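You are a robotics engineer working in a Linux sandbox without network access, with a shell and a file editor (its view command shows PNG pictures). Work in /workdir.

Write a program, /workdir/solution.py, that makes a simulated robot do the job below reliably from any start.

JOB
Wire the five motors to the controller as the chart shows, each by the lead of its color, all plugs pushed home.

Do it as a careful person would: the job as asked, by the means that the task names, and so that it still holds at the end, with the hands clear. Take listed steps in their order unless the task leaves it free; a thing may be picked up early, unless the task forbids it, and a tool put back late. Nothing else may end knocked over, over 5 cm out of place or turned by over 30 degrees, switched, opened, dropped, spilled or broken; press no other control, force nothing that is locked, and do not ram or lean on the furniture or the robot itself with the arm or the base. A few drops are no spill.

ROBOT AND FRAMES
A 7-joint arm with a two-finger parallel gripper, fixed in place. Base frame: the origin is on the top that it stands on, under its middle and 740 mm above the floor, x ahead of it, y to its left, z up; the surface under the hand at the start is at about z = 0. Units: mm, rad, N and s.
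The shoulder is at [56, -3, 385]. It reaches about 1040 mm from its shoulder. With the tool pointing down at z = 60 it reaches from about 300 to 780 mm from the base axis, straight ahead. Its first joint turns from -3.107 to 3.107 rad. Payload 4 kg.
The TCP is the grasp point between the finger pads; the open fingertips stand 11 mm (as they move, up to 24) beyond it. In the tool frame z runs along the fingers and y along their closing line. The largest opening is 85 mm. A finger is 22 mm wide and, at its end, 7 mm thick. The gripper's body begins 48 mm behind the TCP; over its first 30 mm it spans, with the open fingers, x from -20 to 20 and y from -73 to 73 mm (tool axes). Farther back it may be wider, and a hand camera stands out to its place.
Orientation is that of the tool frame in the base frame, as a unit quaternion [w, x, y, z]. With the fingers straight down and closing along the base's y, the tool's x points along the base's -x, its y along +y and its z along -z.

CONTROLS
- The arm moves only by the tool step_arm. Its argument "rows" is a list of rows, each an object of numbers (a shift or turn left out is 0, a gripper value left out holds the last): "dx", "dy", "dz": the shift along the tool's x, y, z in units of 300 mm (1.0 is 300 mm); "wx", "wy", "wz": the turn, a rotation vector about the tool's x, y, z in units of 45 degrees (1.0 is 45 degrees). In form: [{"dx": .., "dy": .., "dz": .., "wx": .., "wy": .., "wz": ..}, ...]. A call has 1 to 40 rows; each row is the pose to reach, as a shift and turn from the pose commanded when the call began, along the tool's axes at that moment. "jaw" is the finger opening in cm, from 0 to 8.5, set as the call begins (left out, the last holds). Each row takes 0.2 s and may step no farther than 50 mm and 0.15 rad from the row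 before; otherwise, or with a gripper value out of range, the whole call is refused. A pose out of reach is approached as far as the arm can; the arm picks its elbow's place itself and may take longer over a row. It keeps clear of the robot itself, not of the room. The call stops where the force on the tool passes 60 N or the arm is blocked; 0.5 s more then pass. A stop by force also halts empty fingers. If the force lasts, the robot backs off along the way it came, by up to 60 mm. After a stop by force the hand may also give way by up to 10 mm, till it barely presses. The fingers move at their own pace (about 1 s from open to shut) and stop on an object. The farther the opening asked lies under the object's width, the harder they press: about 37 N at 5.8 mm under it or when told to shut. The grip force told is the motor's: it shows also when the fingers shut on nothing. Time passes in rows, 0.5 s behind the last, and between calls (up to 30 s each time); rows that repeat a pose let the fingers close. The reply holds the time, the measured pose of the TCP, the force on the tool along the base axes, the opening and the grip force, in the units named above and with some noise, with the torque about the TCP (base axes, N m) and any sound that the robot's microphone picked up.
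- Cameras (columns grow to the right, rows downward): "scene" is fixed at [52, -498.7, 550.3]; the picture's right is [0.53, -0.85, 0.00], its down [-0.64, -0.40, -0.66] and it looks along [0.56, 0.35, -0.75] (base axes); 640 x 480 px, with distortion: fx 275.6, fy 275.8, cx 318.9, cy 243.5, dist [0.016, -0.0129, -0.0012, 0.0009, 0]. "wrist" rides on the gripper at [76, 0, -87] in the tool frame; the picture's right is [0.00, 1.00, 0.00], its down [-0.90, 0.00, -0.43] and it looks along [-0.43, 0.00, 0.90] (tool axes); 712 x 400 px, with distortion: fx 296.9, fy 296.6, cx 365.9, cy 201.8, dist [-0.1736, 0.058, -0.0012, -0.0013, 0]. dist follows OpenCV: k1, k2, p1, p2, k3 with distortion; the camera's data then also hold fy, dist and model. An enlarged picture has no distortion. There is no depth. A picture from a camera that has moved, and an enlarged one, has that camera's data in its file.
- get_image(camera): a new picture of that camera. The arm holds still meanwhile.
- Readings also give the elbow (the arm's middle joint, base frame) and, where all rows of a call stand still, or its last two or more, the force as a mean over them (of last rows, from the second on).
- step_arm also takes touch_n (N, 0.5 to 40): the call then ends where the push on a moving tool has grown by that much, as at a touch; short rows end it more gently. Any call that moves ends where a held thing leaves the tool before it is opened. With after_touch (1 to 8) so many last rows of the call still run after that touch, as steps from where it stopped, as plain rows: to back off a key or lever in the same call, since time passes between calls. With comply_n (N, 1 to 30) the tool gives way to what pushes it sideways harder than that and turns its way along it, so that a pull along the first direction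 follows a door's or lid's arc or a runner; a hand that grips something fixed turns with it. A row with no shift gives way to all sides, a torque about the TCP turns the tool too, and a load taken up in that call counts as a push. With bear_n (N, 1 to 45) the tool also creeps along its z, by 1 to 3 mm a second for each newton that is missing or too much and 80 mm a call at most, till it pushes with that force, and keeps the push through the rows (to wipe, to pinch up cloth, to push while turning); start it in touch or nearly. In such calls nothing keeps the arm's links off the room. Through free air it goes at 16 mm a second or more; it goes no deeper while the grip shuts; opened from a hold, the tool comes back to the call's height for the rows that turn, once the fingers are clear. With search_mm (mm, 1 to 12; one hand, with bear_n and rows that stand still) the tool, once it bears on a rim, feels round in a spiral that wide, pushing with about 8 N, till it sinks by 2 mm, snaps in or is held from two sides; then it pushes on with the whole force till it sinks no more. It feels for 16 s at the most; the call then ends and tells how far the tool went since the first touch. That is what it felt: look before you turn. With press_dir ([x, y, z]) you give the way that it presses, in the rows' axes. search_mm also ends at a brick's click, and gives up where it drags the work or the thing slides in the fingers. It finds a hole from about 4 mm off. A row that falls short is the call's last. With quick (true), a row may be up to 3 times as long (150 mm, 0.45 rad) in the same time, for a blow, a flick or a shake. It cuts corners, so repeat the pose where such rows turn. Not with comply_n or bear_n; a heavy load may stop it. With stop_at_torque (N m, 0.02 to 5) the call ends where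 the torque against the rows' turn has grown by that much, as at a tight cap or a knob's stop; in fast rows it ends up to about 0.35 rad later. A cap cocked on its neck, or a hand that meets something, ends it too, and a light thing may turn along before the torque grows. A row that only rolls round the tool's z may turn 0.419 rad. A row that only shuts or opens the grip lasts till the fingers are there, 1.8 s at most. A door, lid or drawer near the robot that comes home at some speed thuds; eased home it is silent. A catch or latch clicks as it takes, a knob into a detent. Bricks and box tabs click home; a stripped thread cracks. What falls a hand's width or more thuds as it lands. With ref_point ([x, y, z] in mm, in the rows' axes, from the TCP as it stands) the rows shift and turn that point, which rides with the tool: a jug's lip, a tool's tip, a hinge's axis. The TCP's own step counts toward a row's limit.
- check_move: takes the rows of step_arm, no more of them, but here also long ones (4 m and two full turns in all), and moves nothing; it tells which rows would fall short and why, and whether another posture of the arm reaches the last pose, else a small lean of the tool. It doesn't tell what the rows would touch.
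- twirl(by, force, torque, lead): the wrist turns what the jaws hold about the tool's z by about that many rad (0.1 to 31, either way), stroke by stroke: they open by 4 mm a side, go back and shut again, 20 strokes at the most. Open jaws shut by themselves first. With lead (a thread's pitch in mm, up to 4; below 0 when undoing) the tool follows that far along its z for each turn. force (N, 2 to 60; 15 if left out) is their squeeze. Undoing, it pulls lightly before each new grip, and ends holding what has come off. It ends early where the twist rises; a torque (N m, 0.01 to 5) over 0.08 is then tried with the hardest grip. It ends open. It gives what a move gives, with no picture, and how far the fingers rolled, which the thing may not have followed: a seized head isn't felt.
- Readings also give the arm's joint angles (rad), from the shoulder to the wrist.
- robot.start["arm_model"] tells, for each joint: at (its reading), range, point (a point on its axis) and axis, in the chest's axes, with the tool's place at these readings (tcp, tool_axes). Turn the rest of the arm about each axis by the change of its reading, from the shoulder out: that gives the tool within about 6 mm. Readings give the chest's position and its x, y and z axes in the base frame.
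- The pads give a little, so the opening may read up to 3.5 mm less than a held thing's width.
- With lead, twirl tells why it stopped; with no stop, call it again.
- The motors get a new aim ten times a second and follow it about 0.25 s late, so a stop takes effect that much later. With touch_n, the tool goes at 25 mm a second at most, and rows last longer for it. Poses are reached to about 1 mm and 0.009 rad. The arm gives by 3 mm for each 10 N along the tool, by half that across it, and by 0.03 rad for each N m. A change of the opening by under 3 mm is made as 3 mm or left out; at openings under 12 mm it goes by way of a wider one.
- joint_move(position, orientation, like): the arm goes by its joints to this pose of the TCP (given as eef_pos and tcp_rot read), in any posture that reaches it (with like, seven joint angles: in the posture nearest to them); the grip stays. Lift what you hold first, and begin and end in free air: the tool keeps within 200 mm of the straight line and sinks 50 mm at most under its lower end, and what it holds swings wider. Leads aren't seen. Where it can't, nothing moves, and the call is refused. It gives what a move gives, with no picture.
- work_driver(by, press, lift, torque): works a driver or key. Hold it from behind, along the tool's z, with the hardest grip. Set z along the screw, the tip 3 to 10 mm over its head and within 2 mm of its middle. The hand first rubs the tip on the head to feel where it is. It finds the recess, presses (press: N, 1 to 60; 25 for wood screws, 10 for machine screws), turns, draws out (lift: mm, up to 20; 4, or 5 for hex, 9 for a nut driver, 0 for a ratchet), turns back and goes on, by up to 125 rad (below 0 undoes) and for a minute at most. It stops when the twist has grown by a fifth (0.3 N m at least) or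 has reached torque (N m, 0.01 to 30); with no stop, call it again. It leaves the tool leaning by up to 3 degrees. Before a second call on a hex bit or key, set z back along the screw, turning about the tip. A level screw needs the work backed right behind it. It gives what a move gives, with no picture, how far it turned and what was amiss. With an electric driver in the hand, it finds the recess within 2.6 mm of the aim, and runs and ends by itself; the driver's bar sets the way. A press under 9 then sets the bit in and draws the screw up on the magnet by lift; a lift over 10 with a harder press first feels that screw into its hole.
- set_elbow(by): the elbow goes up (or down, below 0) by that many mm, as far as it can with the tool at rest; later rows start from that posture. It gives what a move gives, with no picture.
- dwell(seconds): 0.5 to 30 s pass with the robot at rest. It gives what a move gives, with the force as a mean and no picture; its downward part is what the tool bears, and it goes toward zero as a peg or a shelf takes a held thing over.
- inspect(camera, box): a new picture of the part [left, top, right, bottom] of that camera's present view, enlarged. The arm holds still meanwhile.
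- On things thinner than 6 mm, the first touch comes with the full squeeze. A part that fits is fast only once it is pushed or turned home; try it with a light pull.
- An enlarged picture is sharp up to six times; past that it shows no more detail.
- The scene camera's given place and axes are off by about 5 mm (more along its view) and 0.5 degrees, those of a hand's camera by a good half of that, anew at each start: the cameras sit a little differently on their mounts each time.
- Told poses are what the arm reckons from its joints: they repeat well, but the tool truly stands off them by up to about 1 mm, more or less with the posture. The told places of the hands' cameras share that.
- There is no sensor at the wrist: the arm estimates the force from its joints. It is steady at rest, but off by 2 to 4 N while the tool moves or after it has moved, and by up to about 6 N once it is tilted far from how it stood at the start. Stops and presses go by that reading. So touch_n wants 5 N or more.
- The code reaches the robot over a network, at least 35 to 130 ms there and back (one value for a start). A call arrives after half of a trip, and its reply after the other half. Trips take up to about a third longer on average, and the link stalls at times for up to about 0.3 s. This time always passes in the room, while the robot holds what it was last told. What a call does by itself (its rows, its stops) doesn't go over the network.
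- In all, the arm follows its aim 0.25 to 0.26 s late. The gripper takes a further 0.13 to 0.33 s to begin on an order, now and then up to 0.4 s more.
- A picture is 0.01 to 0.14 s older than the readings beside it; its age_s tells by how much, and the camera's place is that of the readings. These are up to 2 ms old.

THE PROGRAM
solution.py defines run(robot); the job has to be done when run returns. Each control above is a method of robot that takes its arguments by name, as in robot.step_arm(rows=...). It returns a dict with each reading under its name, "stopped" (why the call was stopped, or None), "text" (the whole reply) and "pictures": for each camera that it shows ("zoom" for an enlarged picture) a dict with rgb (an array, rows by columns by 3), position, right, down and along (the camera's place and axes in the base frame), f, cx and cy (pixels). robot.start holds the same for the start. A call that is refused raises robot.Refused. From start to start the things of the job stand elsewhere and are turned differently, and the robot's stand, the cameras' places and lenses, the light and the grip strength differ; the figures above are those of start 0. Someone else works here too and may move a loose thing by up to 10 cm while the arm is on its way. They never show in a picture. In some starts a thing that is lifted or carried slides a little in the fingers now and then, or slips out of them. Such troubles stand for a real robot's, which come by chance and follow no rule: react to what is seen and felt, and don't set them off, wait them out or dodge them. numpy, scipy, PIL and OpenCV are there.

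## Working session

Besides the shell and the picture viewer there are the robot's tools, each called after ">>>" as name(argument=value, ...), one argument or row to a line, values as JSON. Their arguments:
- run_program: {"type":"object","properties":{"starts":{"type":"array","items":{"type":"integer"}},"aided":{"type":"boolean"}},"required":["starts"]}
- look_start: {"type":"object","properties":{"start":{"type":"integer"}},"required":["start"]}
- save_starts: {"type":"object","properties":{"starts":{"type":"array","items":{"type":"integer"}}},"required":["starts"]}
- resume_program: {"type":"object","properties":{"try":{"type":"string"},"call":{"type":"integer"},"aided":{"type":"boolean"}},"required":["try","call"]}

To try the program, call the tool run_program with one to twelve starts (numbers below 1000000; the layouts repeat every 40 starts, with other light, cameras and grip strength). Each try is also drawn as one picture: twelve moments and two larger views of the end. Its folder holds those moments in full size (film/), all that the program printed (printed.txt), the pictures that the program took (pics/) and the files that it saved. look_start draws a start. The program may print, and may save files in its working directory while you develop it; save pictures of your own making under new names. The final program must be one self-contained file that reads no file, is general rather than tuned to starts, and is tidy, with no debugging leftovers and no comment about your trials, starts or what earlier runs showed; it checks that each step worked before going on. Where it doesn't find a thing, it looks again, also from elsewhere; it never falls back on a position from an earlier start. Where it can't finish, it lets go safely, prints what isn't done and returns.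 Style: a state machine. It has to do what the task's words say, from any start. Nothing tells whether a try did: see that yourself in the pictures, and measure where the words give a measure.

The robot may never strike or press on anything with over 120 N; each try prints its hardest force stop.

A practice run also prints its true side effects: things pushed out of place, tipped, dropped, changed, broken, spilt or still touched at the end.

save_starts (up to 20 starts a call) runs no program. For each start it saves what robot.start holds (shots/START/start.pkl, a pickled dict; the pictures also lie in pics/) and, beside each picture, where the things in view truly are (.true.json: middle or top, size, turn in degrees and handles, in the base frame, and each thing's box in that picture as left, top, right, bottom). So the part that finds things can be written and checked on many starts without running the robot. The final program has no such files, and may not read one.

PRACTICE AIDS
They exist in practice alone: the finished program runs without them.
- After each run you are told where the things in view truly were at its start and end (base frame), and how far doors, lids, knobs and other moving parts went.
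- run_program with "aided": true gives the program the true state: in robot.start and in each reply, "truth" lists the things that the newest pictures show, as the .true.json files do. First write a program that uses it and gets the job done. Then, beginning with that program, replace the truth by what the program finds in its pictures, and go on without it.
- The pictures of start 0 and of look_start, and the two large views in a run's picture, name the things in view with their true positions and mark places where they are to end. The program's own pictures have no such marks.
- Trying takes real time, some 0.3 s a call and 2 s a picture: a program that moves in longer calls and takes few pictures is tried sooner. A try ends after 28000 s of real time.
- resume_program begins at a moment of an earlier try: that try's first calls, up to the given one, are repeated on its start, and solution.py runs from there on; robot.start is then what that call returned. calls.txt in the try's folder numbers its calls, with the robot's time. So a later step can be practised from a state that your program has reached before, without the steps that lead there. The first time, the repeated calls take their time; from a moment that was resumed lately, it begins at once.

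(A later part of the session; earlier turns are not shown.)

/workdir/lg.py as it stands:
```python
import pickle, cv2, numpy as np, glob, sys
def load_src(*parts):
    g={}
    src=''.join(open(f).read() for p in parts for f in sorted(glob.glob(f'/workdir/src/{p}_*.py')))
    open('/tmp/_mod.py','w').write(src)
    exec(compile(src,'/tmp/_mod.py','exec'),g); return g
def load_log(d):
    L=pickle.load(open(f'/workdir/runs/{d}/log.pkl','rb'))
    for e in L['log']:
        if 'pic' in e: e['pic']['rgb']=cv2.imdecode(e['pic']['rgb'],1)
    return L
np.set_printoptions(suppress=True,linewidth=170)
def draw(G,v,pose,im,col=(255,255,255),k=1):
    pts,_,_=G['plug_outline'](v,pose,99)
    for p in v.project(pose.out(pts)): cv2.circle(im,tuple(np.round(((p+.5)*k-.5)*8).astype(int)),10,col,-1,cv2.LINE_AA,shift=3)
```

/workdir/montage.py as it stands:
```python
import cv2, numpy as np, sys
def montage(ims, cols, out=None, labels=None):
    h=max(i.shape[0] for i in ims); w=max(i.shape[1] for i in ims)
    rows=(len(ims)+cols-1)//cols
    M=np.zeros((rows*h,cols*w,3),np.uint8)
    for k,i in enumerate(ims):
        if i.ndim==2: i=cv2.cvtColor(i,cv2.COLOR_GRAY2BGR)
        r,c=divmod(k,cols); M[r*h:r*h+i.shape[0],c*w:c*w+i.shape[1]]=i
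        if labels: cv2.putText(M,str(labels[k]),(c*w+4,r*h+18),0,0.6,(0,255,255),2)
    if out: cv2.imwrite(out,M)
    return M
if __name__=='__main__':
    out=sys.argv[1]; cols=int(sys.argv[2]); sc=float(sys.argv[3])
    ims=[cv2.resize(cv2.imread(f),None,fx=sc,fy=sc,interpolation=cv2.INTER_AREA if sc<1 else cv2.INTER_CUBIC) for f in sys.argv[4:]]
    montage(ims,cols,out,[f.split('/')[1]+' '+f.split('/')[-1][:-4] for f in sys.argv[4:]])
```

>>> run_program(
  starts=[120,40,160,127,47,53,87,93],
)

```text
start 120: the program ran to its end; ended at 693 s after 389 calls; force stops 0; side effects: none; picture: runs/041_start120/film.png
truly, at the start (base frame, mm): red motor lead middle [297.0, -508.0, 3.0]; red plug middle [371.0, -451.0, 6.0], turned -71.0 degrees; red plug middle [391.0, -507.0, 6.0], turned -71.0 degrees; green motor lead middle [193.0, -339.0, 9.0]; green plug middle [201.0, -241.0, 6.0], turned -22.0 degrees; green plug middle [257.0, -263.0, 6.0], turned -22.0 degrees; blue motor lead middle [386.0, -654.0, 3.0]; blue plug middle [466.0, -606.0, 6.0], turned -77.0 degrees; blue plug middle [479.0, -664.0, 6.0], turned -77.0 degrees; yellow motor lead middle [44.0, -238.0, 3.0]; yellow plug middle [94.0, -159.0, 6.0], turned -51.0 degrees; yellow plug middle [132.0, -205.0, 6.0], turned -51.0 degrees; orange motor lead middle [165.0, -398.0, 3.0]; orange plug middle [239.0, -341.0, 6.0], turned -71.0 degrees; orange plug middle [259.0, -398.0, 6.0], turned -71.0 degrees; wiring chart middle [536.0, -257.0, 133.0], turned -52.0 degrees
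truly, at the end (base frame, mm): red motor lead middle [171.0, -297.0, 17.0]; red plug middle [178.0, -190.0, 34.0], turned -45.0 degrees; red plug middle [280.0, -277.0, 34.0], turned -45.0 degrees; green motor lead middle [202.0, -337.0, 20.0]; green plug middle [224.0, -236.0, 34.0], turned -45.0 degrees; green plug middle [307.0, -304.0, 34.0], turned -45.0 degrees; blue motor lead middle [317.0, -440.0, 14.0]; blue plug middle [334.0, -331.0, 34.0], turned -45.0 degrees; blue plug middle [429.0, -441.0, 34.0], turned -46.0 degrees; yellow motor lead middle [358.0, -481.0, 17.0]; yellow plug middle [361.0, -358.0, 34.0], turned -45.0 degrees; yellow plug middle [475.0, -487.0, 34.0], turned -46.0 degrees; orange motor lead middle [394.0, -510.0, 15.0]; orange plug middle [388.0, -385.0, 34.0], turned -44.0 degrees; orange plug middle [521.0, -533.0, 34.0], turned -46.0 degrees; wiring chart middle [536.0, -257.0, 133.0], turned -52.0 degrees
o9^ o4 g1 g6 r0^ rB r5 b2^ b7 y8^ y3b P5 | seated 10 snapped 10 gaps 0.4..1.0 cpu 70 elbow 433 J2 short 0

start 40: the program ran to its end; ended at 679 s after 363 calls; force stops 0; side effects: none; picture: runs/041_start40/film.png
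truly, at the start (base frame, mm): red motor lead middle [297.0, -508.0, 3.0]; red plug middle [371.0, -451.0, 6.0], turned -71.0 degrees; red plug middle [391.0, -507.0, 6.0], turned -71.0 degrees; green motor lead middle [193.0, -339.0, 9.0]; green plug middle [201.0, -241.0, 6.0], turned -22.0 degrees; green plug middle [257.0, -263.0, 6.0], turned -22.0 degrees; blue motor lead middle [386.0, -654.0, 3.0]; blue plug middle [466.0, -606.0, 6.0], turned -77.0 degrees; blue plug middle [479.0, -664.0, 6.0], turned -77.0 degrees; yellow motor lead middle [44.0, -238.0, 3.0]; yellow plug middle [94.0, -159.0, 6.0], turned -51.0 degrees; yellow plug middle [132.0, -205.0, 6.0], turned -51.0 degrees; orange motor lead middle [165.0, -398.0, 3.0]; orange plug middle [239.0, -341.0, 6.0], turned -71.0 degrees; orange plug middle [259.0, -398.0, 6.0], turned -71.0 degrees
truly, at the end (base frame, mm): red motor lead middle [172.0, -298.0, 16.0]; red plug middle [178.0, -190.0, 34.0], turned -44.0 degrees; red plug middle [280.0, -277.0, 34.0], turned -46.0 degrees; green motor lead middle [204.0, -339.0, 20.0]; green plug middle [224.0, -236.0, 34.0], turned -45.0 degrees; green plug middle [307.0, -304.0, 34.0], turned -45.0 degrees; blue motor lead middle [319.0, -443.0, 14.0]; blue plug middle [334.0, -331.0, 34.0], turned -44.0 degrees; blue plug middle [429.0, -441.0, 34.0], turned -45.0 degrees; yellow motor lead middle [358.0, -481.0, 17.0]; yellow plug middle [361.0, -358.0, 34.0], turned -45.0 degrees; yellow plug middle [475.0, -487.0, 34.0], turned -45.0 degrees; orange motor lead middle [394.0, -511.0, 15.0]; orange plug middle [388.0, -385.0, 34.0], turned -44.0 degrees; orange plug middle [521.0, -533.0, 34.0], turned -46.0 degrees; wiring chart middle [536.0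, -257.0, 133.0], turned -52.0 degrees
o9^ o4 g1 g6 r0^ rB r5 b2^ b7 y8^ y3 | seated 10 snapped 10 gaps 0.2..0.9 cpu 70 elbow 433 J2 short 0

start 160: the program ran to its end; ended at 716 s after 392 calls; force stops 0; side effects: none; picture: runs/041_start160/film.png
truly, at the start (base frame, mm): red motor lead middle [297.0, -508.0, 3.0]; red plug middle [371.0, -451.0, 6.0], turned -71.0 degrees; red plug middle [391.0, -507.0, 6.0], turned -71.0 degrees; green motor lead middle [193.0, -339.0, 9.0]; green plug middle [201.0, -241.0, 6.0], turned -22.0 degrees; green plug middle [257.0, -263.0, 6.0], turned -22.0 degrees; blue motor lead middle [386.0, -654.0, 3.0]; blue plug middle [466.0, -606.0, 6.0], turned -77.0 degrees; blue plug middle [479.0, -664.0, 6.0], turned -77.0 degrees; yellow motor lead middle [44.0, -238.0, 3.0]; yellow plug middle [94.0, -159.0, 6.0], turned -51.0 degrees; yellow plug middle [132.0, -205.0, 6.0], turned -51.0 degrees; orange motor lead middle [165.0, -398.0, 3.0]; orange plug middle [239.0, -341.0, 6.0], turned -71.0 degrees; orange plug middle [259.0, -398.0, 6.0], turned -71.0 degrees
truly, at the end (base frame, mm): red motor lead middle [170.0, -296.0, 18.0]; red plug middle [178.0, -190.0, 34.0], turned -45.0 degrees; red plug middle [280.0, -277.0, 34.0], turned -45.0 degrees; green motor lead middle [192.0, -326.0, 17.0]; green plug middle [224.0, -236.0, 34.0], turned -45.0 degrees; green plug middle [307.0, -304.0, 34.0], turned -45.0 degrees; blue motor lead middle [319.0, -443.0, 14.0]; blue plug middle [334.0, -331.0, 34.0], turned -44.0 degrees; blue plug middle [429.0, -441.0, 34.0], turned -46.0 degrees; yellow motor lead middle [357.0, -481.0, 19.0]; yellow plug middle [361.0, -357.0, 34.0],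 turned -45.0 degrees; yellow plug middle [475.0, -487.0, 34.0], turned -45.0 degrees; orange motor lead middle [394.0, -510.0, 15.0]; orange plug middle [388.0, -385.0, 34.0], turned -44.0 degrees; orange plug middle [521.0, -533.0, 34.0], turned -46.0 degrees; wiring chart middle [536.0, -257.0, 133.0], turned -52.0 degrees
o9^ o4 g1 g6 r5^ rM r0 b2^ b7 y8b^ yB! y3 | seated 10 snapped 10 gaps 0.4..0.8 cpu 74 elbow 429 J2 short 0

start 127: the program ran to its end; ended at 1369 s after 776 calls; force stops 1, the hardest at 72 N; side effects: none; picture: runs/041_start127/film.png
truly, at the start (base frame, mm): red motor lead middle [669.0, -238.0, 4.0]; red plug middle [676.0, -145.0, 6.0], turned -23.0 degrees; red plug middle [732.0, -167.0, 7.0], turned -23.0 degrees; green motor lead middle [450.0, -249.0, 3.0]; green plug middle [399.0, -171.0, 6.0], turned 14.0 degrees; green plug middle [456.0, -156.0, 6.0], turned 15.0 degrees; blue motor lead middle [700.0, -161.0, 3.0]; blue plug middle [714.0, -68.0, 6.0], turned -27.0 degrees; blue plug middle [768.0, -96.0, 6.0], turned -27.0 degrees; yellow motor lead middle [245.0, -173.0, 3.0]; yellow plug middle [245.0, -79.0, 6.0], turned -18.0 degrees; yellow plug middle [302.0, -98.0, 6.0], turned -18.0 degrees; orange motor lead middle [521.0, -148.0, 3.0]; orange plug middle [454.0, -81.0, 6.0], turned 28.0 degrees; orange plug middle [508.0, -55.0, 6.0], turned 26.0 degrees
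truly, at the end (base frame, mm): red motor lead middle [384.0, -94.0, 27.0]; red plug middle [444.0, -48.0, 34.0], turned 0.0 degrees; red plug middle [310.0, -59.0, 34.0], turned 180.0 degrees; green motor lead middle [432.0, -129.0, 21.0]; green plug middle [375.0, -59.0, 34.0], turned 0.0 degrees; green plug middle [482.0, -48.0, 34.0], turned 0.0 degrees; blue motor lead middle [562.0, -135.0, 38.0]; blue plug middle [520.0, -48.0, 34.0], turned 0.0 degrees; blue plug middle [665.0, -59.0, 34.0], turned 0.0 degrees; yellow motor lead middle [638.0, -140.0, 26.0]; yellow plug middle [558.0, -48.0, 34.0], turned 0.0 degrees; yellow plug middle [730.0, -59.0, 34.0], turned -1.0 degrees; orange motor lead middle [687.0, -134.0, 20.0]; orange plug middle [596.0, -48.0, 34.0], turned 2.0 degrees; orange plug middle [794.0, -59.0, 34.0], turned -3.0 degrees; wiring chart middle [523.0, 229.0, 133.0], turned 11.0 degrees
o4^ o9b g6 g1 b7^ b2 rC y8^ y3b rB r5^ rC rB rB POP P5 b7 rB r5^U+ rB! ? r5^U rB r0b P2 | seated 10 snapped 10 gaps 0.3..0.8 cpu 149 elbow 408 J7 short 0

start 47: the program ran to its end; ended at 2144 s after 1228 calls; force stops 0; side effects: none; picture: runs/041_start47/film.png
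truly, at the start (base frame, mm): red motor lead middle [669.0, -238.0, 4.0]; red plug middle [676.0, -145.0, 6.0], turned -23.0 degrees; red plug middle [732.0, -167.0, 7.0], turned -23.0 degrees; green motor lead middle [450.0, -249.0, 3.0]; green plug middle [399.0, -170.0, 6.0], turned 14.0 degrees; green plug middle [456.0, -156.0, 6.0], turned 15.0 degrees; blue motor lead middle [700.0, -161.0, 3.0]; blue plug middle [714.0, -68.0, 6.0], turned -27.0 degrees; blue plug middle [768.0, -96.0, 6.0], turned -27.0 degrees; yellow motor lead middle [245.0, -172.0, 3.0]; yellow plug middle [245.0, -79.0, 6.0], turned -18.0 degrees; yellow plug middle [302.0, -98.0, 6.0], turned -18.0 degrees; orange motor lead middle [522.0, -148.0, 3.0]; orange plug middle [454.0, -81.0, 6.0], turned 28.0 degrees; orange plug middle [508.0, -55.0, 6.0], turned 26.0 degrees
truly, at the end (base frame, mm): red motor lead middle [433.0, -102.0, 32.0]; red plug middle [311.0, -60.0, 34.0], turned -175.0 degrees; red plug middle [445.0, -48.0, 35.0], turned -176.0 degrees; green motor lead middle [401.0, -135.0, 18.0]; green plug middle [375.0, -59.0, 34.0], turned 0.0 degrees; green plug middle [482.0, -48.0, 33.0], turned 0.0 degrees; blue motor lead middle [546.0, -95.0, 31.0]; blue plug middle [520.0, -48.0, 34.0], turned -1.0 degrees; blue plug middle [664.0, -59.0, 34.0], turned -4.0 degrees; yellow motor lead middle [607.0, -118.0, 33.0]; yellow plug middle [557.0, -48.0, 34.0], turned -2.0 degrees; yellow plug middle [729.0, -59.0, 34.0], turned -2.0 degrees; orange motor lead middle [689.0, -124.0, 26.0]; orange plug middle [795.0, -59.0, 34.0], turned 180.0 degrees; orange plug middle [596.0, -48.0, 34.0], turned 0.0 degrees; wiring chart middle [523.0, 229.0, 133.0], turned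 11.0 degrees
o4^ oM oM o9b g6 g1 b7^ b2 y8^ y3!lif y3 rC rB ? rH! ? rH! ? rH! rH! rH ? ? rH rC r5^ ? r0!lif r0!lif r0 P3 P9 o9b^U!car POP oM o4^ o4^U o9b | seated 10 snapped 10 gaps 0.4..1.4 cpu 308 elbow 377 J15 short 0

start 53: the program ran to its end; ended at 702 s after 393 calls; force stops 0; side effects: none; picture: runs/041_start53/film.png
truly, at the start (base frame, mm): red motor lead middle [716.0, -292.0, 4.0]; red plug middle [682.0, -205.0, 6.0], turned 3.0 degrees; red plug middle [743.0, -201.0, 6.0], turned 1.0 degrees; green motor lead middle [415.0, -259.0, 3.0]; green plug middle [390.0, -169.0, 6.0], turned -3.0 degrees; green plug middle [450.0, -172.0, 6.0], turned -3.0 degrees; blue motor lead middle [826.0, -278.0, 3.0]; blue plug middle [831.0, -185.0, 6.0], turned -23.0 degrees; blue plug middle [887.0, -207.0, 6.0], turned -21.0 degrees; yellow motor lead middle [277.0, -325.0, 2.0]; yellow plug middle [235.0, -242.0, 6.0], turned 8.0 degrees; yellow plug middle [294.0, -233.0, 6.0], turned 8.0 degrees; orange motor lead middle [590.0, -256.0, 3.0]; orange plug middle [515.0, -200.0, 6.0], turned 35.0 degrees; orange plug middle [564.0, -166.0, 6.0], turned 35.0 degrees
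truly, at the end (base frame, mm): red motor lead middle [379.0, -190.0, 17.0]; red plug middle [310.0, -109.0, 34.0], turned 0.0 degrees; red plug middle [444.0, -98.0, 34.0], turned 0.0 degrees; green motor lead middle [429.0, -190.0, 15.0]; green plug middle [375.0, -109.0, 34.0], turned 0.0 degrees; green plug middle [482.0, -98.0, 34.0], turned -1.0 degrees; blue motor lead middle [590.0, -188.0, 15.0]; blue plug middle [520.0, -98.0, 34.0], turned 0.0 degrees; blue plug middle [665.0, -109.0, 34.0], turned 0.0 degrees; yellow motor lead middle [643.0, -186.0, 15.0]; yellow plug middle [558.0, -98.0, 34.0], turned 1.0 degrees; yellow plug middle [730.0, -109.0, 34.0], turned 0.0 degrees; orange motor lead middle [691.0, -182.0, 14.0]; orange plug middle [596.0, -98.0, 34.0], turned 1.0 degrees; orange plug middle [794.0, -109.0, 34.0], turned -1.0 degrees; wiring chart middle [508.0, 190.0, 133.0], turned -6.0 degrees
g6 g1 r0^ r5 o4^ o9b y8^ y3 b2b^!lin b7 bM b2 | seated 10 snapped 10 gaps 0.6..1.1 cpu 71 elbow 427 J3 short 0

start 87: the program ran to its end; ended at 829 s after 435 calls; force stops 0; side effects: none; picture: runs/041_start87/film.png
truly, at the start (base frame, mm): red motor lead middle [669.0, -238.0, 4.0]; red plug middle [676.0, -145.0, 6.0], turned -23.0 degrees; red plug middle [732.0, -167.0, 7.0], turned -23.0 degrees; green motor lead middle [450.0, -249.0, 3.0]; green plug middle [399.0, -171.0, 6.0], turned 14.0 degrees; green plug middle [456.0, -156.0, 6.0], turned 15.0 degrees; blue motor lead middle [700.0, -161.0, 3.0]; blue plug middle [714.0, -68.0, 6.0], turned -27.0 degrees; blue plug middle [768.0, -96.0, 6.0], turned -27.0 degrees; yellow motor lead middle [245.0, -173.0, 3.0]; yellow plug middle [245.0, -79.0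, 6.0], turned -18.0 degrees; yellow plug middle [302.0, -98.0, 6.0], turned -18.0 degrees; orange motor lead middle [521.0, -148.0, 3.0]; orange plug middle [454.0, -81.0, 6.0], turned 28.0 degrees; orange plug middle [508.0, -55.0, 6.0], turned 26.0 degrees; wiring chart middle [523.0, 229.0, 133.0], turned 11.0 degrees
truly, at the end (base frame, mm): red motor lead middle [382.0, -141.0, 17.0]; red plug middle [310.0, -59.0, 35.0], turned 0.0 degrees; red plug middle [444.0, -48.0, 34.0], turned 0.0 degrees; green motor lead middle [432.0, -140.0, 15.0]; green plug middle [375.0, -59.0, 34.0], turned 1.0 degrees; green plug middle [482.0, -48.0, 34.0], turned 0.0 degrees; blue motor lead middle [587.0, -139.0, 15.0]; blue plug middle [520.0, -48.0, 34.0], turned 1.0 degrees; blue plug middle [665.0, -59.0, 34.0], turned -1.0 degrees; yellow motor lead middle [642.0, -138.0, 18.0]; yellow plug middle [558.0, -48.0, 34.0], turned 1.0 degrees; yellow plug middle [730.0, -59.0, 34.0], turned -1.0 degrees; orange motor lead middle [689.0, -132.0, 15.0]; orange plug middle [596.0, -48.0, 35.0], turned 0.0 degrees; orange plug middle [794.0, -59.0, 34.0], turned -1.0 degrees; wiring chart middle [523.0, 229.0, 133.0], turned 11.0 degrees
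o4^ oM oM o9b g6 g1 b7^ b2 y8^ y3b rC r5^ r0 | seated 10 snapped 10 gaps 0.4..0.9 cpu 98 elbow 390 J3 short 0

start 93: the program ran to its end; ended at 638 s after 344 calls; force stops 0; side effects: none; picture: runs/041_start93/film.png
truly, at the start (base frame, mm): red motor lead middle [716.0, -292.0, 4.0]; red plug middle [682.0, -205.0, 6.0], turned 3.0 degrees; red plug middle [743.0, -201.0, 6.0], turned 1.0 degrees; green motor lead middle [415.0, -259.0, 3.0]; green plug middle [390.0, -169.0, 6.0], turned -3.0 degrees; green plug middle [450.0, -172.0, 6.0], turned -3.0 degrees; blue motor lead middle [826.0, -278.0, 3.0]; blue plug middle [831.0, -185.0, 6.0], turned -23.0 degrees; blue plug middle [887.0, -207.0, 6.0], turned -21.0 degrees; yellow motor lead middle [277.0, -325.0, 2.0]; yellow plug middle [235.0, -242.0, 6.0], turned 8.0 degrees; yellow plug middle [294.0, -233.0, 6.0], turned 8.0 degrees; orange motor lead middle [590.0, -256.0, 3.0]; orange plug middle [515.0, -200.0, 6.0], turned 35.0 degrees; orange plug middle [564.0, -166.0, 6.0], turned 35.0 degrees
truly, at the end (base frame, mm): red motor lead middle [380.0, -190.0, 18.0]; red plug middle [311.0, -109.0, 35.0], turned 3.0 degrees; red plug middle [444.0, -98.0, 34.0], turned -1.0 degrees; green motor lead middle [430.0, -190.0, 15.0]; green plug middle [375.0, -109.0, 34.0], turned 0.0 degrees; green plug middle [482.0, -98.0, 34.0], turned 0.0 degrees; blue motor lead middle [589.0, -188.0, 14.0]; blue plug middle [520.0, -98.0, 34.0], turned 1.0 degrees; blue plug middle [665.0, -109.0, 34.0], turned 0.0 degrees; yellow motor lead middle [640.0, -186.0, 14.0]; yellow plug middle [558.0, -98.0, 34.0], turned 1.0 degrees; yellow plug middle [730.0, -109.0, 34.0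], turned -1.0 degrees; orange motor lead middle [690.0, -182.0, 14.0]; orange plug middle [596.0, -98.0, 34.0], turned 1.0 degrees; orange plug middle [794.0, -109.0, 34.0], turned -2.0 degrees; wiring chart middle [508.0, 190.0, 133.0], turned -6.0 degrees
g6 g1 r0^ r5b o4^ o9b y3^ y8 b2b^ b7 | seated 10 snapped 10 gaps 0.1..1.0 cpu 63 elbow 426 J1 short 0
```

```bash
cd /workdir && cat tb.py tr.py vw.py t_top.py | head -80; grep -n "STOP\|passed\|force on" runs/041_start127/trace.txt | head; grep -n "^grasp\|plan " runs/041_start127/trace.txt | sed -n 1,200p | cut -c1-170 | grep plan | tail -40
```

```text
# brief trace: tb.py RUN from_t to_t
import sys,re
from vw import run_dir
L=open('runs/%s/trace.txt'%run_dir(sys.argv[1])).read().split('\n'); t=0; out=[]
for l in L:
    m=re.match(r'(\w+) #(\d+) t=(\d+)(.*)',l)
    if m: t=int(m[3])
    if not float(sys.argv[2])<=t<=float(sys.argv[3]): continue
    if m:
        pics=re.findall(r'p(\d+)',m[4]); s=dict(survey='\nSURVEY',look_closely='\n look',choose='').get(m[1],m[1]+('#'+m[2] if m[1]=='grasp' else ''))
        if m[1]=='survey': s+=' #%s t=%d'%(m[2],t)
        out.append(s+(' p'+pics[0] if pics else ''))
    else:
        l=l.strip()
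        if l.startswith('plan'):
            if 'lean/roll' not in l: l=re.sub(r' z6.*','(look)',l)
            l='\n  '+l.replace('lean/roll ','').replace(' body 0',' body').replace(' boot 0',' boot')
        l=re.sub(r' prior.*','',l); l=re.sub(r'F \[.*?\] [\d.]+ r\d+: T','T',l)
        out.append(l)
print(' '.join(out))
# usage: tr.py RUN pattern before after   -> trace lines around matches
import sys,re
from vw import run_dir
L=open('runs/%s/trace.txt'%run_dir(sys.argv[1])).read().split('\n')
b,a=int(sys.argv[3]),int(sys.argv[4]); last=-1
for i,l in enumerate(L):
    if re.search(sys.argv[2],l):
        if max(last+1,i-b)>last+1: print('--')
        for k in range(max(last+1,i-b),min(len(L),i+a+1)): print(L[k][:200]); last=k
# usage: vw.py run cols scale idx... -> v/w.png
import sys,glob
from lg import *
from montage import montage
def run_dir(s):
    return sorted(glob.glob(f'/workdir/runs/{s}') or glob.glob(f'/workdir/runs/{s}*'))[-1].split('/')[-1]
def view_of(G,e):
    return G['colour_maps'](G['View'](e['pic'],e['err'],G['Pose'](*e['frame'])),e['gains'])
if __name__=='__main__':
    d=run_dir(sys.argv[1]); L=load_log(d)['log']; cols=int(sys.argv[2]); sc=float(sys.argv[3])
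    idx=[]
    for a in sys.argv[4:]:
        if a.isdigit(): idx.append(int(a))
        elif '-' in a and a[0].isdigit(): lo,hi=a.split('-'); idx+=range(int(lo),int(hi)+1)
        else: idx+=[i for i,e in enumerate(L) if e['tag']==a]
    ims=[cv2.resize(L[i]['pic']['rgb'][...,::-1],(int(712*sc),int(400*sc)),interpolation=cv2.INTER_AREA) for i in idx]
    montage(ims,cols,'v/w.png',['%d %s'%(i,L[i]['tag']) for i in idx]); print(idx, L[idx[0]]['pic']['rgb'].shape)
# top-down mosaics of the surveys: t_top.py cols run:which ...
from vw import *
G=load_src('a','b','c')
def top(L,idx,k=1.0):
    xs,ys=np.meshgrid(np.arange(-340,400,1/k),np.arange(30,-290,-1/k)); pts=np.stack([xs,ys,0*xs+8],-1)
    out=np.zeros(xs.shape+(3,),np.uint8); best=np.full(xs.shape,1e9)
    for i in idx:
        e=L[i]; v=G['View'](e['pic'],e['err'],G['Pose'](*e['frame'])); px=v.project(pts)
        d=np.where(v.inside(px),np.linalg.norm(pts-v.pose.p,axis=-1),1e9)
        out=np.where((d<best)[...,None],G['sample'](v.rgb,px),out); best=np.minimum(best,d)
    return out[...,::-1].copy()
if __name__=='__main__':
    ims=[];lab=[]; k=float(sys.argv[2])
    for a in sys.argv[3:]:
        r,w=a.split(':'); L=load_log(run_dir(r))['log']; S=[i for i,e in enumerate(L) if e['tag']=='survey']; S=[S[i:i+3] for i in range(0,len(S),3)]
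        for n in (range(len(S)) if w=='all' else map(int,w.split(','))): ims.append(top(L,S[n],k)); lab.append('%s %d p%d'%(r[4:],n,S[n][0]))
    montage(ims,int(sys.argv[1]),'v/w.png',lab)
261:    #428 [-162.7 -130.3 218.3] F [-1 -1 0] 24.0 r14: the force on the tool passed its limit at 72 N (the rea heard: pop
148:    plan y[-218 -62]71 z6 p0 r2 cov0 sock 8 body 0 cost 17.4 end1 lean/roll [-1 0] tip -0 snag 0.0 reach 266 lay [10 -149] 20
152:    plan y[-218 -62]71 z6 p0 r0 cov2 sock 8 body 0 cost 17.3 end1 lean/roll [-0 0] tip 0 snag 0.0 reach 266 lay [10 -149] 20
167:    plan y[26 -154]169 z6 p0 r-1 cov0 sock 3 body 0 cost 0.7 lean/roll [17 0] tip 0 snag 0.1 reach 626
171:    plan y[26 -154]170 z6 p0 r0 cov0 sock 3 boot 0 cost 1.8 lean/roll [-0 -9] tip -0 snag 0.0 reach 562
186:    plan r[-1 -55]135 z6 p-5 r0 cov0 sock 0 boot 0 cost 17.6 end1 lean/roll [-5 -14] tip 0 snag 0.0 reach 431 lay [-276 -149] 20
190:    plan r[179 -43]-1 z6 p-1 r0 cov0 sock None body 0 cost 22.0 end-1
194:    plan r[1 -57]137 z9 p0 r24 cov26 sock None boot 0 cost 22.1 end1 lean/roll [-0 0] tip 0 snag 0.0 reach 493
204:    plan r[-88 -68]115 z6 p1 r0 cov0 sock 5 body 0 cost 13.7 end-1 lean/roll [10 -0] tip -0 snag 0.0 reach 433 lay [-80 -120] -139
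208:    plan r[-89 -68]116 z6 p0 r0 cov0 sock 5 body 0 cost 13.6 end-1 lean/roll [9 0] tip 0 snag 0.0 reach 426 lay [-80 -120] -139
223:    plan r[76 -94]11 z6 p-3 r3 cov0 sock 0 body 0 cost 1.3 lean/roll [-3 0] tip 4 snag 0.0 reach 566
227:    plan r[81 -97]10 z15 p-7 r83 cov25 sock None cord 49 cost 7.5 lean/roll [-0 0] tip 12 snag 0.0 reach 515
237:    plan r[9 -189]-22 z6 p0 r-5 cov0 sock 0 body 0 cost 1.1 lean/roll [9 -3] tip 0 snag 0.0 reach 462
241:    plan r[9 -190]-20 z18 p-48 r77 cov0 sock None boot 0 cost 6.8 lean/roll [36 -18] tip 22 snag 0.0 reach 695
250:    plan r[-19 -203]-18 z6 p0 r3 cov0 sock 0 body 0 cost 0.9 lean/roll [26 1] tip 0 snag 0.0 reach 366
254:    plan r[-17 -201]-14 z14 p-24 r89 cov0 sock None boot 0 cost 7.5 lean/roll [-25 26] tip 6 snag 0.0 reach 654
264:    plan r[-52 -166]27 z6 p0 r2 cov0 sock 0 body 0 cost 0.4 lean/roll [9 0] tip 0 snag 0.0 reach 429
268:    plan r[-210 -22]89 z34 p0 r0 cov0 sock 5 body 0 cost 8.5 RESORT lean/roll [9 0] tip 27 snag 0.0 reach 275 lay [-80 -110] 159
296:    plan b[10 -124]76 z6 p1 r0 cov0 sock 7 body 0 cost 0.1 lean/roll [2 -0] tip 0 snag 0.0 reach 501
300:    plan b[9 -125]76 z7 p5 r0 cov0 sock 7 body 0 cost 0.2 lean/roll [5 -0] tip 0 snag 0.0 reach 503
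315:    plan r[-23 -149]62 z6 p0 r-1 cov0 sock 0 body 0 cost 0.4 lean/roll [8 -0] tip 0 snag 0.0 reach 475
319:    plan r[-21 -148]61 z9 p0 r-88 cov10 sock None boot 0 cost 8.5 lean/roll [0 -29] tip 0 snag 0.0 reach 327
329:    plan r[15 -154]43 z6 p-3 r3 cov0 sock 0 body 0 cost 0.5 lean/roll [5 1] tip -0 snag 0.0 reach 504
333:    plan r[-210 -22]89 z34 p0 r0 cov0 sock 5 body 0 cost 8.5 RESORT lean/roll [9 0] tip 27 snag 0.0 reach 275 lay [-50 -105] 137
337:    plan r[15 -151]53 z6 p-1 r5 cov0 sock 0 body 0 cost 0.5 lean/roll [7 2] tip -0 snag 0.0 reach 517
341:    plan r[-210 -22]89 z34 p0 r0 cov0 sock 5 body 0 cost 8.5 RESORT lean/roll [9 0] tip 27 snag 0.0 reach 275 lay [-10 -149] 159
345:    plan r[16 -152]53 z6 p0 r1 cov0 sock 0 body 0 cost 0.3 lean/roll [9 0] tip -0 snag 0.0 reach 503
349:    plan r[-210 -22]89 z34 p0 r0 cov0 sock 5 body 0 cost 8.5 RESORT lean/roll [9 0] tip 27 snag 0.0 reach 275 lay [-50 -105] 137
369:    plan r[12 -118]75 z6 p-1 r5 cov0 sock 0 body 0 cost 1.3 lean/roll [-1 2] tip 3 snag 0.0 reach 511
373:    plan r[11 -123]-107 z17 p27 r62 cov0 sock None boot 0 cost 6.8 lean/roll [2 25] tip 0 snag 0.0 reach 363
381:    plan r[14 -118]71 z6 p0 r3 cov0 sock 0 body 0 cost 1.2 lean/roll [-0 0] tip 4 snag 0.0 reach 502
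385:    plan r[-210 -22]89 z34 p0 r0 cov0 sock 5 body 0 cost 8.5 RESORT lean/roll [9 0] tip 27 snag 0.0 reach 275 lay [-10 -149] 159
389:    plan r[8 -117]27 z6 p3 r-1 cov0 sock 0 body 0 cost 1.2 lean/roll [12 -0] tip 0 snag 0.8 reach 447
395:    plan r[17 -117]-120 z6 p1 r0 cov2 sock 0 body 0 cost 4.1 lean/roll [10 0] tip -0 snag 0.8 reach 521
399:    plan r[-210 -22]89 z34 p0 r0 cov0 sock 5 body 0 cost 8.5 RESORT lean/roll [9 0] tip 27 snag 0.0 reach 275 lay [-10 -149] 159
403:    plan r[20 -119]110 z6 p1 r0 cov0 sock 0 body 0 cost 4.1 lean/roll [1 -0] tip 4 snag 0.0 reach 515
407:    plan r[-210 -22]89 z34 p0 r0 cov0 sock 5 body 0 cost 8.5 RESORT lean/roll [9 0] tip 27 snag 0.0 reach 275 lay [-10 -149] 159
422:    plan r[32 -115]110 z6 p1 r0 cov0 sock 0 body 0 cost 1.0 lean/roll [1 0] tip 4 snag 0.0 reach 524
426:    plan r[25 -117]76 z15 p-31 r-63 cov0 sock None boot 0 cost 6.1 lean/roll [-6 -24] tip 18 snag 0.1 reach 377
436:    plan r[21 -169]32 z6 p-3 r4 cov0 sock 0 body 0 cost 0.6 lean/roll [5 2] tip -0 snag 0.0 reach 517
440:    plan r[21 -170]30 z11 p0 r-56 cov1 sock 0 boot 0 cost 5.4 lean/roll [-1 -39] tip 0 snag 1.1 reach 376
```

View /workdir/runs/041_start47/film.png

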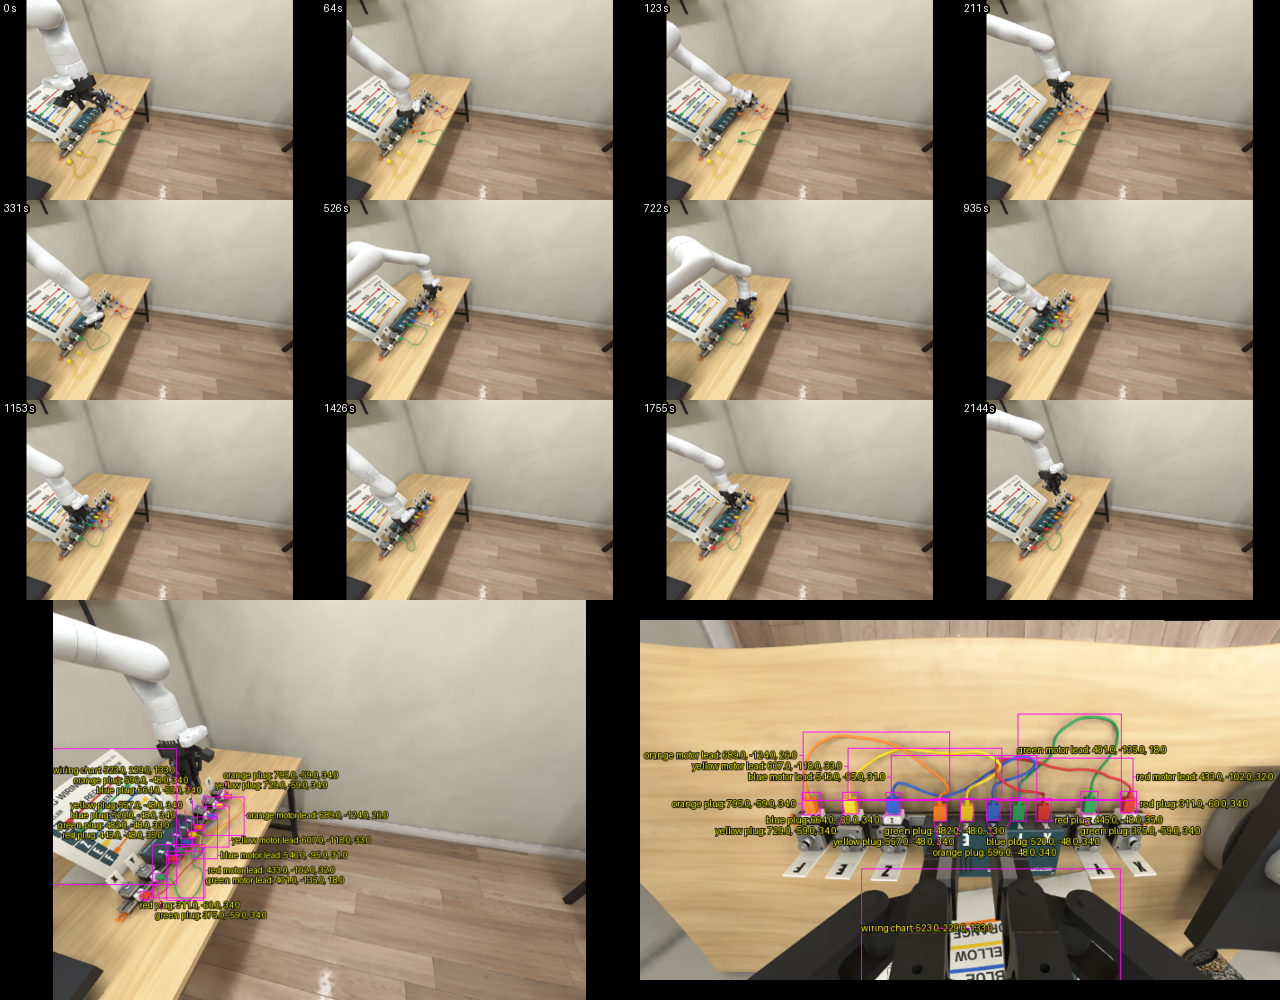

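```bash
cd /workdir && python t_top.py 3 0.7 041_start47:0,4,6,8,10,11,12,13,17,22,24,26 && python tb.py 041_start47 0 1200 | cut -c1-330 | head -120
```

```text
find_rig p0 agreeing 16 shoulder [-460.6 34.2 384.9] err [-2.9 -0.3 3.3] [-1.0 -0.0 -1.0] frame [520.5 -35.0 0.1] -0.0015 align p6 agreeing 21 shoulder [-460.6 34.9 384.8] err [-3.0 -0.2 3.2] [-0.9 -0.2 -2.1] frame [520.6 -35.0 0.2] 0.0000 read_chart p8 
SURVEY #25 t=36 p12 JOINT [-0.60 0.72 -0.46 1.44 0.34 1.06 -1.50] -> [-0.32 0.67 0.02 1.45 -0.02 1.02 -1.22] r[212 -131]67 r[156 -108]67 o[-65 -45]117 o[-11 -19]115 y[-218 -61]71 y[-275 -42]72 g[-121 -135]104 g[-64 -120]105 b[248 -59]63 b[195 -32]61  
  plan o[-65 -45]117 z6 p0 r0 cov0 sock 4 body cost 31.6 end-1 [9 0] tip -0 snag 0.0 reach 442 lay [276 -149] 159 
 look p15 close 0.98 [-65.8 -44.9 5.9]  
  plan o[-66 -45]117 z6 p0 r0 cov0 sock 4 body cost 31.5 end-1 [9 0] tip 0 snag 0.0 reach 441 lay [276 -149] 159 grasp#38 #42 [-62.2 -51.4 25.0] T jaw 18.0 lift p18 held [-4.6 -0.7 21.0][-0.2 7.8 0.3] 0.94 18.0 carry line_up p19 held [-5.2 -0.7 21.3][-0.0 7.8 0.4] 0.94 18.0 socket [0.1 0.0 0.1] push press 9N/-5.7 16N/-3.8 21N/0.
SURVEY #57 t=109 p20 r[156 -108]67 r[212 -130]67 o[244 -131]31 y[-218 -61]71 y[-275 -42]72 g[-121 -135]104 g[-64 -120]105 b[248 -59]60 b[195 -32]61  
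  plan o[244 -131]31(look) 
 look p23 close 0.99 [244.0 -132.2 8.3]  
  plan o[244 -132]30 z8 p-7 r1 cov3 sock None body cost 6.9 [-34 -14] tip 0 snag 0.0 reach 663 grasp#69 jaw 18.3 lift lay_down rest [200 -85 6] hd 26 
SURVEY #80 t=157 p26 r[211 -131]68 r[155 -110]64 o[197 -79]35 y[-218 -61]72 y[-275 -42]72 g[-121 -134]104 g[-64 -120]106 b[248 -59]61 b[195 -32]61  
  plan o[197 -79]35(look) 
 look p29 close 0.95 [197.6 -81.1 8.3]  
  plan o[198 -81]36 z8 p-8 r1 cov0 sock None body cost 6.1 [-9 0] tip 0 snag 0.0 reach 704 grasp#92 #96 [197.4 -81.9 25.1] T jaw 18.0 lift lay_down rest [110 -85 7] hd 58 
SURVEY #103 t=207 p32 r[154 -110]67 r[211 -131]68 o[112 -82]64 y[-218 -61]71 y[-275 -42]72 g[-120 -134]104 g[-64 -120]105 b[248 -59]61 b[196 -32]62  
  plan o[112 -82]64 z6 p-1 r1 cov0 sock 9 boot cost 1.8 [-1 -3] tip -0 snag 0.0 reach 565 
 look p35 close 0.99 [112.4 -83.3 6.8]  
  plan o[112 -83]62 z6 p0 r0 cov0 sock 9 boot cost 1.7 [-0 -5] tip -0 snag 0.0 reach 555 grasp#115 #119 [98.4 -105.3 25.2] T jaw 7.8 lift p38 boot [-0.0 -0.4] 7.8 carry line_up p39 boot [-0.0 -1.0] 7.8 socket [0.2 0.1 0.2] push press 10N/-7.0 14N/-1.1 snap 1N/-1.0 jaw 7.8 
SURVEY #132 t=256 p40 r[154 -110]66 r[213 -122]69 y[-218 -61]71 y[-275 -42]73 g[-121 -135]104 g[-64 -120]106 b[248 -59]60 b[195 -32]64  
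  plan g[-121 -135]104 z6 p0 r2 cov0 sock 6 body cost 16.3 end-1 [0 0] tip 0 snag 0.0 reach 387 
 look p43 close 0.97 [-121.0 -134.5 6.0]  
  plan g[-121 -135]104 z6 p0 r0 cov0 sock 6 body cost 16.1 end-1 [-0 0] tip 0 snag 0.0 reach 385 grasp#144 #148 [-120.2 -137.5 23.6] T jaw 18.0 lift p46 held [-3.8 -0.5 18.4][-0.2 -0.6 -0.3] 0.84 18.0 carry line_up p47 held [-3.8 -0.6 18.7][-0.1 -0.6 -0.3] 0.86 18.0 socket [0.1 -0.0 -0.0] push press 10N/-2.2 19N/-0.3 snap -0N/-0
SURVEY #160 t=300 p48 r[154 -110]66 r[213 -122]69 y[-218 -61]72 y[-275 -42]73 g[-61 -102]55 b[248 -59]61 b[195 -32]62  
  plan g[-61 -102]55 z6 p-5 r0 cov0 sock 1 body cost 0.4 [3 -0] tip 0 snag 0.0 reach 420 
 look p51 close 0.96 [-60.7 -101.6 5.9]  
  plan g[-61 -102]56 z6 p0 r0 cov0 sock 1 body cost 0.2 [9 0] tip 0 snag 0.0 reach 416 grasp#172 #176 [-64.2 -107.1 24.7] T jaw 18.0 lift p54 held [-3.9 0.4 20.7][-0.1 7.4 -0.3] 0.93 18.0 carry line_up p55 held [-4.2 -0.4 21.0][-0.4 7.1 -0.2] 0.96 18.0 socket [0.1 0.0 0.1] push press 11N/-5.5 18N/-3.8 24N/-0.1 snap -1N/-0.1 jaw 
SURVEY #189 t=346 p56 r[154 -110]67 r[213 -122]69 y[-218 -61]71 y[-275 -42]72 b[248 -59]61 b[195 -32]62  
  plan r[154 -110]67 z6 p-3 r2 cov14 sock 5 body cost 20.8 end-1 [5 -0] tip 5 snag 1.5 reach 629 lay [-80 -120] -139 
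 look p59 close 0.87 [154.7 -110.6 6.4]  
  plan b[248 -59]61 z6 p0 r1 cov0 sock 7 body cost 21.2 end1 [8 -0] tip -0 snag 0.1 reach 700 lay [-25 -120] -9 
 look p62 close 0.99 [247.7 -59.6 6.3]  
  plan b[248 -60]60 z6 p0 r0 cov0 sock 7 body cost 20.8 end1 [-0 0] tip 0 snag 0.0 reach 715 lay [-25 -120] -9 grasp#207 #211 [246.2 -63.0 24.0] T #212 [246.3 -62.9 24.0] F [1 1 0] 18.0 r1: the held thing left the tool; the commanded pose is now jaw 18.0 lift p65 held [-3.4 -0.0 18.6][-0.1 -0.5 -0.3] 0.90 18.0 carry line_up p66 
SURVEY #225 t=422 p67 JOINT [-0.58 0.71 -0.42 1.44 0.30 1.06 -1.47] -> [-0.33 0.67 0.02 1.44 -0.02 1.03 -1.22] r[169 -48]58 r[138 -58]111 y[-218 -61]72 y[-275 -42]73 b[-44 -82]151  
  plan b[-44 -82]151 z6 p-2 r-1 cov0 sock 2 body cost 0.4 [6 -0] tip 0 snag 0.0 reach 473 
 look p70 close 0.95 [-46.9 -84.9 11.0]  
  plan b[-47 -85]145 z11 p-12 r-19 cov0 sock 2 body cost 2.3 [-5 -16] tip 0 snag 1.1 reach 399 grasp#238 #242 [-47.0 -90.9 28.4] T jaw 18.0 lift p73 held [-5.5 -0.9 19.9][0.1 2.8 -0.4] 0.93 18.0 carry line_up p74 held [-6.5 -0.3 20.0][0.1 2.7 0.2] 1.00 18.0 socket [-0.2 0.1 0.2] push press 8N/-4.3 16N/0.0 snap -1N/0.1 jaw 18.0 
SURVEY #254 t=470 p75 r[169 -48]58 r[138 -58]110 y[-218 -61]72 y[-275 -42]73  
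  plan y[-218 -61]72 z6 p0 r2 cov0 sock 8 body cost 17.1 end1 [-0 -0] tip 0 snag 0.0 reach 266 lay [80 -110] 20 
 look p78 close 0.99 [-217.9 -61.6 5.9]  
  plan y[-218 -62]71 z6 p0 r0 cov3 sock 8 body cost 17.0 end1 [-0 0] tip 0 snag 0.0 reach 266 lay [80 -110] 20 grasp#266 #270 [-219.2 -65.3 23.6] T jaw 18.0 lift p81 held [-3.6 -0.2 18.9][0.0 -0.4 0.1] 0.99 18.0 carry line_up p82 held [-3.9 -0.1 19.0][0.0 -1.0 -0.1] 0.93 18.0 socket [-0.2 0.0 0.0] push press 11N/-6.5 18N/-6.4 19
SURVEY #285 t=539 p83 r[169 -48]58 r[137 -58]109 y[24 -145]155  
  plan y[24 -145]155 z6 p0 r0 cov0 sock 3 body cost 1.0 [-0 0] tip 4 snag 0.0 reach 524 
 look p86 close 0.97 [25.0 -145.1 9.0]  
  plan y[25 -145]155 z9 p-1 r-21 cov1 sock 3 body cost 1.4 [-1 -19] tip 0 snag 0.0 reach 523 grasp#297 jaw 19.5 lift p89 held [-4.5 -0.9 20.8][2.5 -3.7 -0.7] 0.70 19.5 lay_down rest [35 -70 6] hd 121 #307 [39.0 -75.8 30.3] T 
SURVEY #309 t=582 p90 r[169 -48]58 r[137 -58]109 y[39 -71]139  
  plan y[39 -71]139 z6 p-2 r0 cov0 sock 3 body cost 0.4 [6 0] tip -0 snag 0.0 reach 546 
 look p93 close 0.98 [38.5 -71.7 7.1]  
  plan y[38 -72]139 z7 p-4 r0 cov0 sock 3 body cost 0.4 [4 -0] tip 1 snag 0.0 reach 536 grasp#321 jaw 18.0 lift p96 held [-5.1 -0.9 21.2][-0.1 7.6 -0.2] 0.94 18.0 carry line_up p97 held [-5.9 -0.4 21.4][0.3 7.7 0.4] 0.96 18.0 socket [0.0 0.0 0.1] push press 11N/-5.4 18N/-3.6 25N/-0.1 snap -1N/0.2 jaw 18.0 
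SURVEY #338 t=628 p98 r[169 -48]59 r[137 -58]109  
  plan r[137 -58]109 z6 p-1 r1 cov0 sock 0 boot cost 18.7 end1 [-1 -16] tip 0 snag 1.3 reach 541 lay [-276 -149] 20 
 look p101 close 0.85 [136.8 -58.0 6.6]  
  plan r[169 -48]59(look) 
 look p104 close 0.98 [168.9 -48.8 6.0]  
  plan r[137 -58]110 z6 p0 r0 cov55 sock None cord 58 cost 23.3 end1 [-29 0] tip -0 snag 0.1 reach 523 grasp#356 #360 [159.9 -104.3 26.5] T jaw 2.5 lift lay_down rest [-70 -128 6] hd 90 
SURVEY #367 t=688 p107 r[-13 -104]166 r[-29 -100]98  
  plan r[-13 -104]166 z6 p2 r-2 cov0 sock 0 body cost 14.5 end1 [2 -0] tip 3 snag 0.1 reach 490 lay [-276 -149] 20 
 look p110 close 0.57 [-13.2 -105.0 9.3]  
  plan r[-29 -100]98(look) 
 look p113 close 0.89 [-14.5 -105.4 26.0]  
  plan r[-13 -105]165 z9 p0 r3 cov5 sock None boot cost 22.1 end1 [15 0] tip -0 snag 0.2 reach 583 grasp#385 #389 [16.5 -111.9 26.2] T jaw 7.1 lift lay_down rest [-85 -70 10] hd 89 
SURVEY #396 t=743 p116 JOINT [-0.58 0.72 -0.42 1.43 0.31 1.06 -1.47] -> [-0.33 0.67 0.02 1.44 -0.02 1.03 -1.22] r[24 -54]-4 r[-43 -31]86  
  plan r[-43 -31]86 z6 p-7 r2 cov1 sock 5 body cost 14.9 end-1 [18 -0] tip 1 snag 0.1 reach 451 lay [-50 -105] 137 
 look p119 close 0.78 [-44.9 -31.4 10.8]  
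  plan r[24 -54]-4(look) 
 look p122 close 0.56 [24.0 -56.2 14.0]  
  plan r[12 -133]162 z2 p0 r0 cov0 sock None bow 0 cost 26.5 end0 RESORT [-0 0] tip 0 snag 0.0 reach 505 
SURVEY #415 t=771 p125 r[-40 -28]106 r[35 -52]-114  
  plan r[-40 -28]106 z6 p-15 r0 cov0 sock 0 body cost 14.9 end1 [2 0] tip 3 snag 0.0 reach 431 lay [-276 -149] 20 
 look p128 close 0.81 [-45.0 -31.5 10.5]  
  plan r[35 -52]-114(look) 
 look p131 close 0.81 [24.4 -56.3 13.4]  
  plan r[23 -133]11 z2 p0 r0 cov0 sock None bow 0 cost 26.5 end0 RESORT [-0 0] tip 0 snag 0.0 reach 515 
SURVEY #433 t=801 p134 JOINT [-0.42 0.91 -0.41 1.20 0.36 1.09 -1.57] -> [-0.23 0.87 0.00 1.22 -0.01 1.05 -1.33] r[-43 -30]90 r[29 -53]31  
  plan r[-43 -30]90 z6 p-3 r0 cov4 sock 5 body cost 17.1 end-1 [13 -0] tip 5 snag 1.0 reach 446 lay [-80 -120] -139 
 look p137 close 0.79 [-45.0 -31.6 10.6]  
  plan r[29 -53]31(look) 
 look p140 close 0.50 [23.0 -57.2 16.8] 
SURVEY #452 t=831 p143 r[-43 -30]90 r[28 -53]31  
  plan r[-43 -30]90 z6 p-3 r0 cov1 sock 5 body cost 16.2 end-1 [13 -0] tip 5 snag 0.2 reach 447 lay [-80 -120] -139 
 look p146 close 0.80 [-45.1 -31.3 10.8]  
  plan r[11 -133]161 z2 p0 r0 cov0 sock None bow 0 cost 26.5 end0 RESORT [-0 0] tip 0 snag 0.0 reach 503 grasp#464 #468 [12.1 -132.6 27.7] T jaw 0 
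SURVEY #470 t=863 p149 JOINT [-0.56 0.71 -0.39 1.44 0.28 1.05 -1.45] -> [-0.33 0.67 0.02 1.45 -0.02 1.02 -1.21] r[25 -54]-3 r[-41 -32]96  
  plan r[-41 -32]96 z6 p-4 r2 cov1 sock 5 body cost 15.6 end-1 [4 -0] tip 5 snag 0.5 reach 436 lay [-50 -105] 137 
 look p152 close 0.45 [-44.6 -33.2 11.8] 
SURVEY #483 t=882 p155 r[24 -53]-4 r[-41 -32]94  
  plan r[-41 -32]94 z6 p-3 r2 cov1 sock 5 body cost 18.0 end-1 [5 -0] tip 5 snag 0.0 reach 435 lay [-50 -105] 137 
 look p158 close 0.77 [-44.1 -33.2 11.0]  
  plan r[24 -53]-4(look) 
 look p161 close 0.78 [24.7 -56.2 13.2]  
  plan r[-15 -115]139 z2 p0 r0 cov0 sock None bow 0 cost 26.5 end0 RESORT [-0 0] tip 0 snag 0.0 reach 473 
SURVEY #501 t=910 p164 r[-42 -30]133 r[31 -55]-109  
  plan r[-42 -30]133(look) 
 look p167 close 0.60 [-44.1 -33.3 10.6]  
  plan r[31 -55]-109(look) 
 look p170 close 0.83 [24.8 -56.0 12.7]  
  plan r[-12 -118]136 z2 p0 r0 cov0 sock None bow 0 cost 26.5 end0 RESORT [-0 0] tip 0 snag 0.0 reach 477 
SURVEY #519 t=940 p173 JOINT [-0.43 0.91 -0.41 1.20 0.36 1.10 -1.57] -> [-0.23 0.87 0.01 1.21 -0.02 1.06 -1.33] r[-43 -31]89 r[29 -53]29  
  plan r[-43 -31]89 z6 p-1 r-3 cov6 sock 5 body cost 19.7 end-1 [7 -1] tip 4 snag 1.0 reach 429 lay [-80 -120] -139 
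 look p176 close 0.82 [-44.1 -33.1 10.7]  
  plan r[29 -53]29(look) 
 look p179 close 0.52 [24.4 -55.9 14.1]  
  plan r[3 -129]146 z2 p0 r0 cov0 sock None bow 0 cost 26.5 end0 RESORT [-0 0] tip 0 snag 0.0 reach 494 grasp#538 #542 [3.3 -128.8 27.6] T jaw 0 
SURVEY #544 t=983 p182 r[24 -53]-2 r[-41 -33]88  
  plan r[-41 -33]88 z6 p-5 r2 cov0 sock 5 body cost 18.1 end-1 [3 -0] tip 5 snag 0.0 reach 431 lay [-50 -105] 137 
 look p185 close 0.45 [-44.0 -33.5 11.2] 
SURVEY #556 t=1000 p188 JOINT [-0.58 0.72 -0.43 1.43 0.32 1.06 -1.48] -> [-0.32 0.67 0.02 1.45 -0.02 1.03 -1.22] r[25 -53]-3 r[-41 -32]87  
  plan r[-41 -32]87 z6 p-5 r3 cov0 sock 5 body cost 21.1 end-1 [20 0] tip 0 snag 0.0 reach 437 lay [-50 -105] 137 
 look p191 close 0.80 [-43.9 -33.0 10.5]  
  plan r[25 -53]-3(look) 
 look p194 close 0.81 [24.8 -56.0 12.9]  
  plan r[-16 -114]132 z2 p0 r0 cov0 sock None bow 0 cost 26.5 end0 RESORT [-0 0] tip 0 snag 0.0 reach 471 
SURVEY #575 t=1031 p197 r[27 -54]-135 r[-42 -29]132  
  plan r[27 -54]-135(look) 
 look p200 close 0.82 [24.9 -56.1 13.2]  
  plan r[28 -133]21 z2 p0 r0 cov0 sock None bow 0 cost 26.5 end0 RESORT [-0 0] tip 0 snag 0.0 reach 519 
SURVEY #587 t=1050 p203 r[-42 -32]88 r[30 -53]27  
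  plan r[-42 -32]88 z6 p0 r-3 cov5 sock 5 body cost 22.9 end-1 [8 -1] tip 4 snag 1.2 reach 432 lay [-80 -120] -139 
 look p206 close 0.81 [-43.8 -33.0 10.3]  
  plan r[30 -53]27(look) 
 look p209 close 0.62 [24.7 -55.9 13.4]  
  plan r[15 -134]167 z2 p0 r0 cov0 sock None bow 0 cost 26.5 end0 RESORT [-0 0] tip 0 snag 0.0 reach 507 grasp#605 #609 [14.9 -134.2 27.7] T jaw 0 
```

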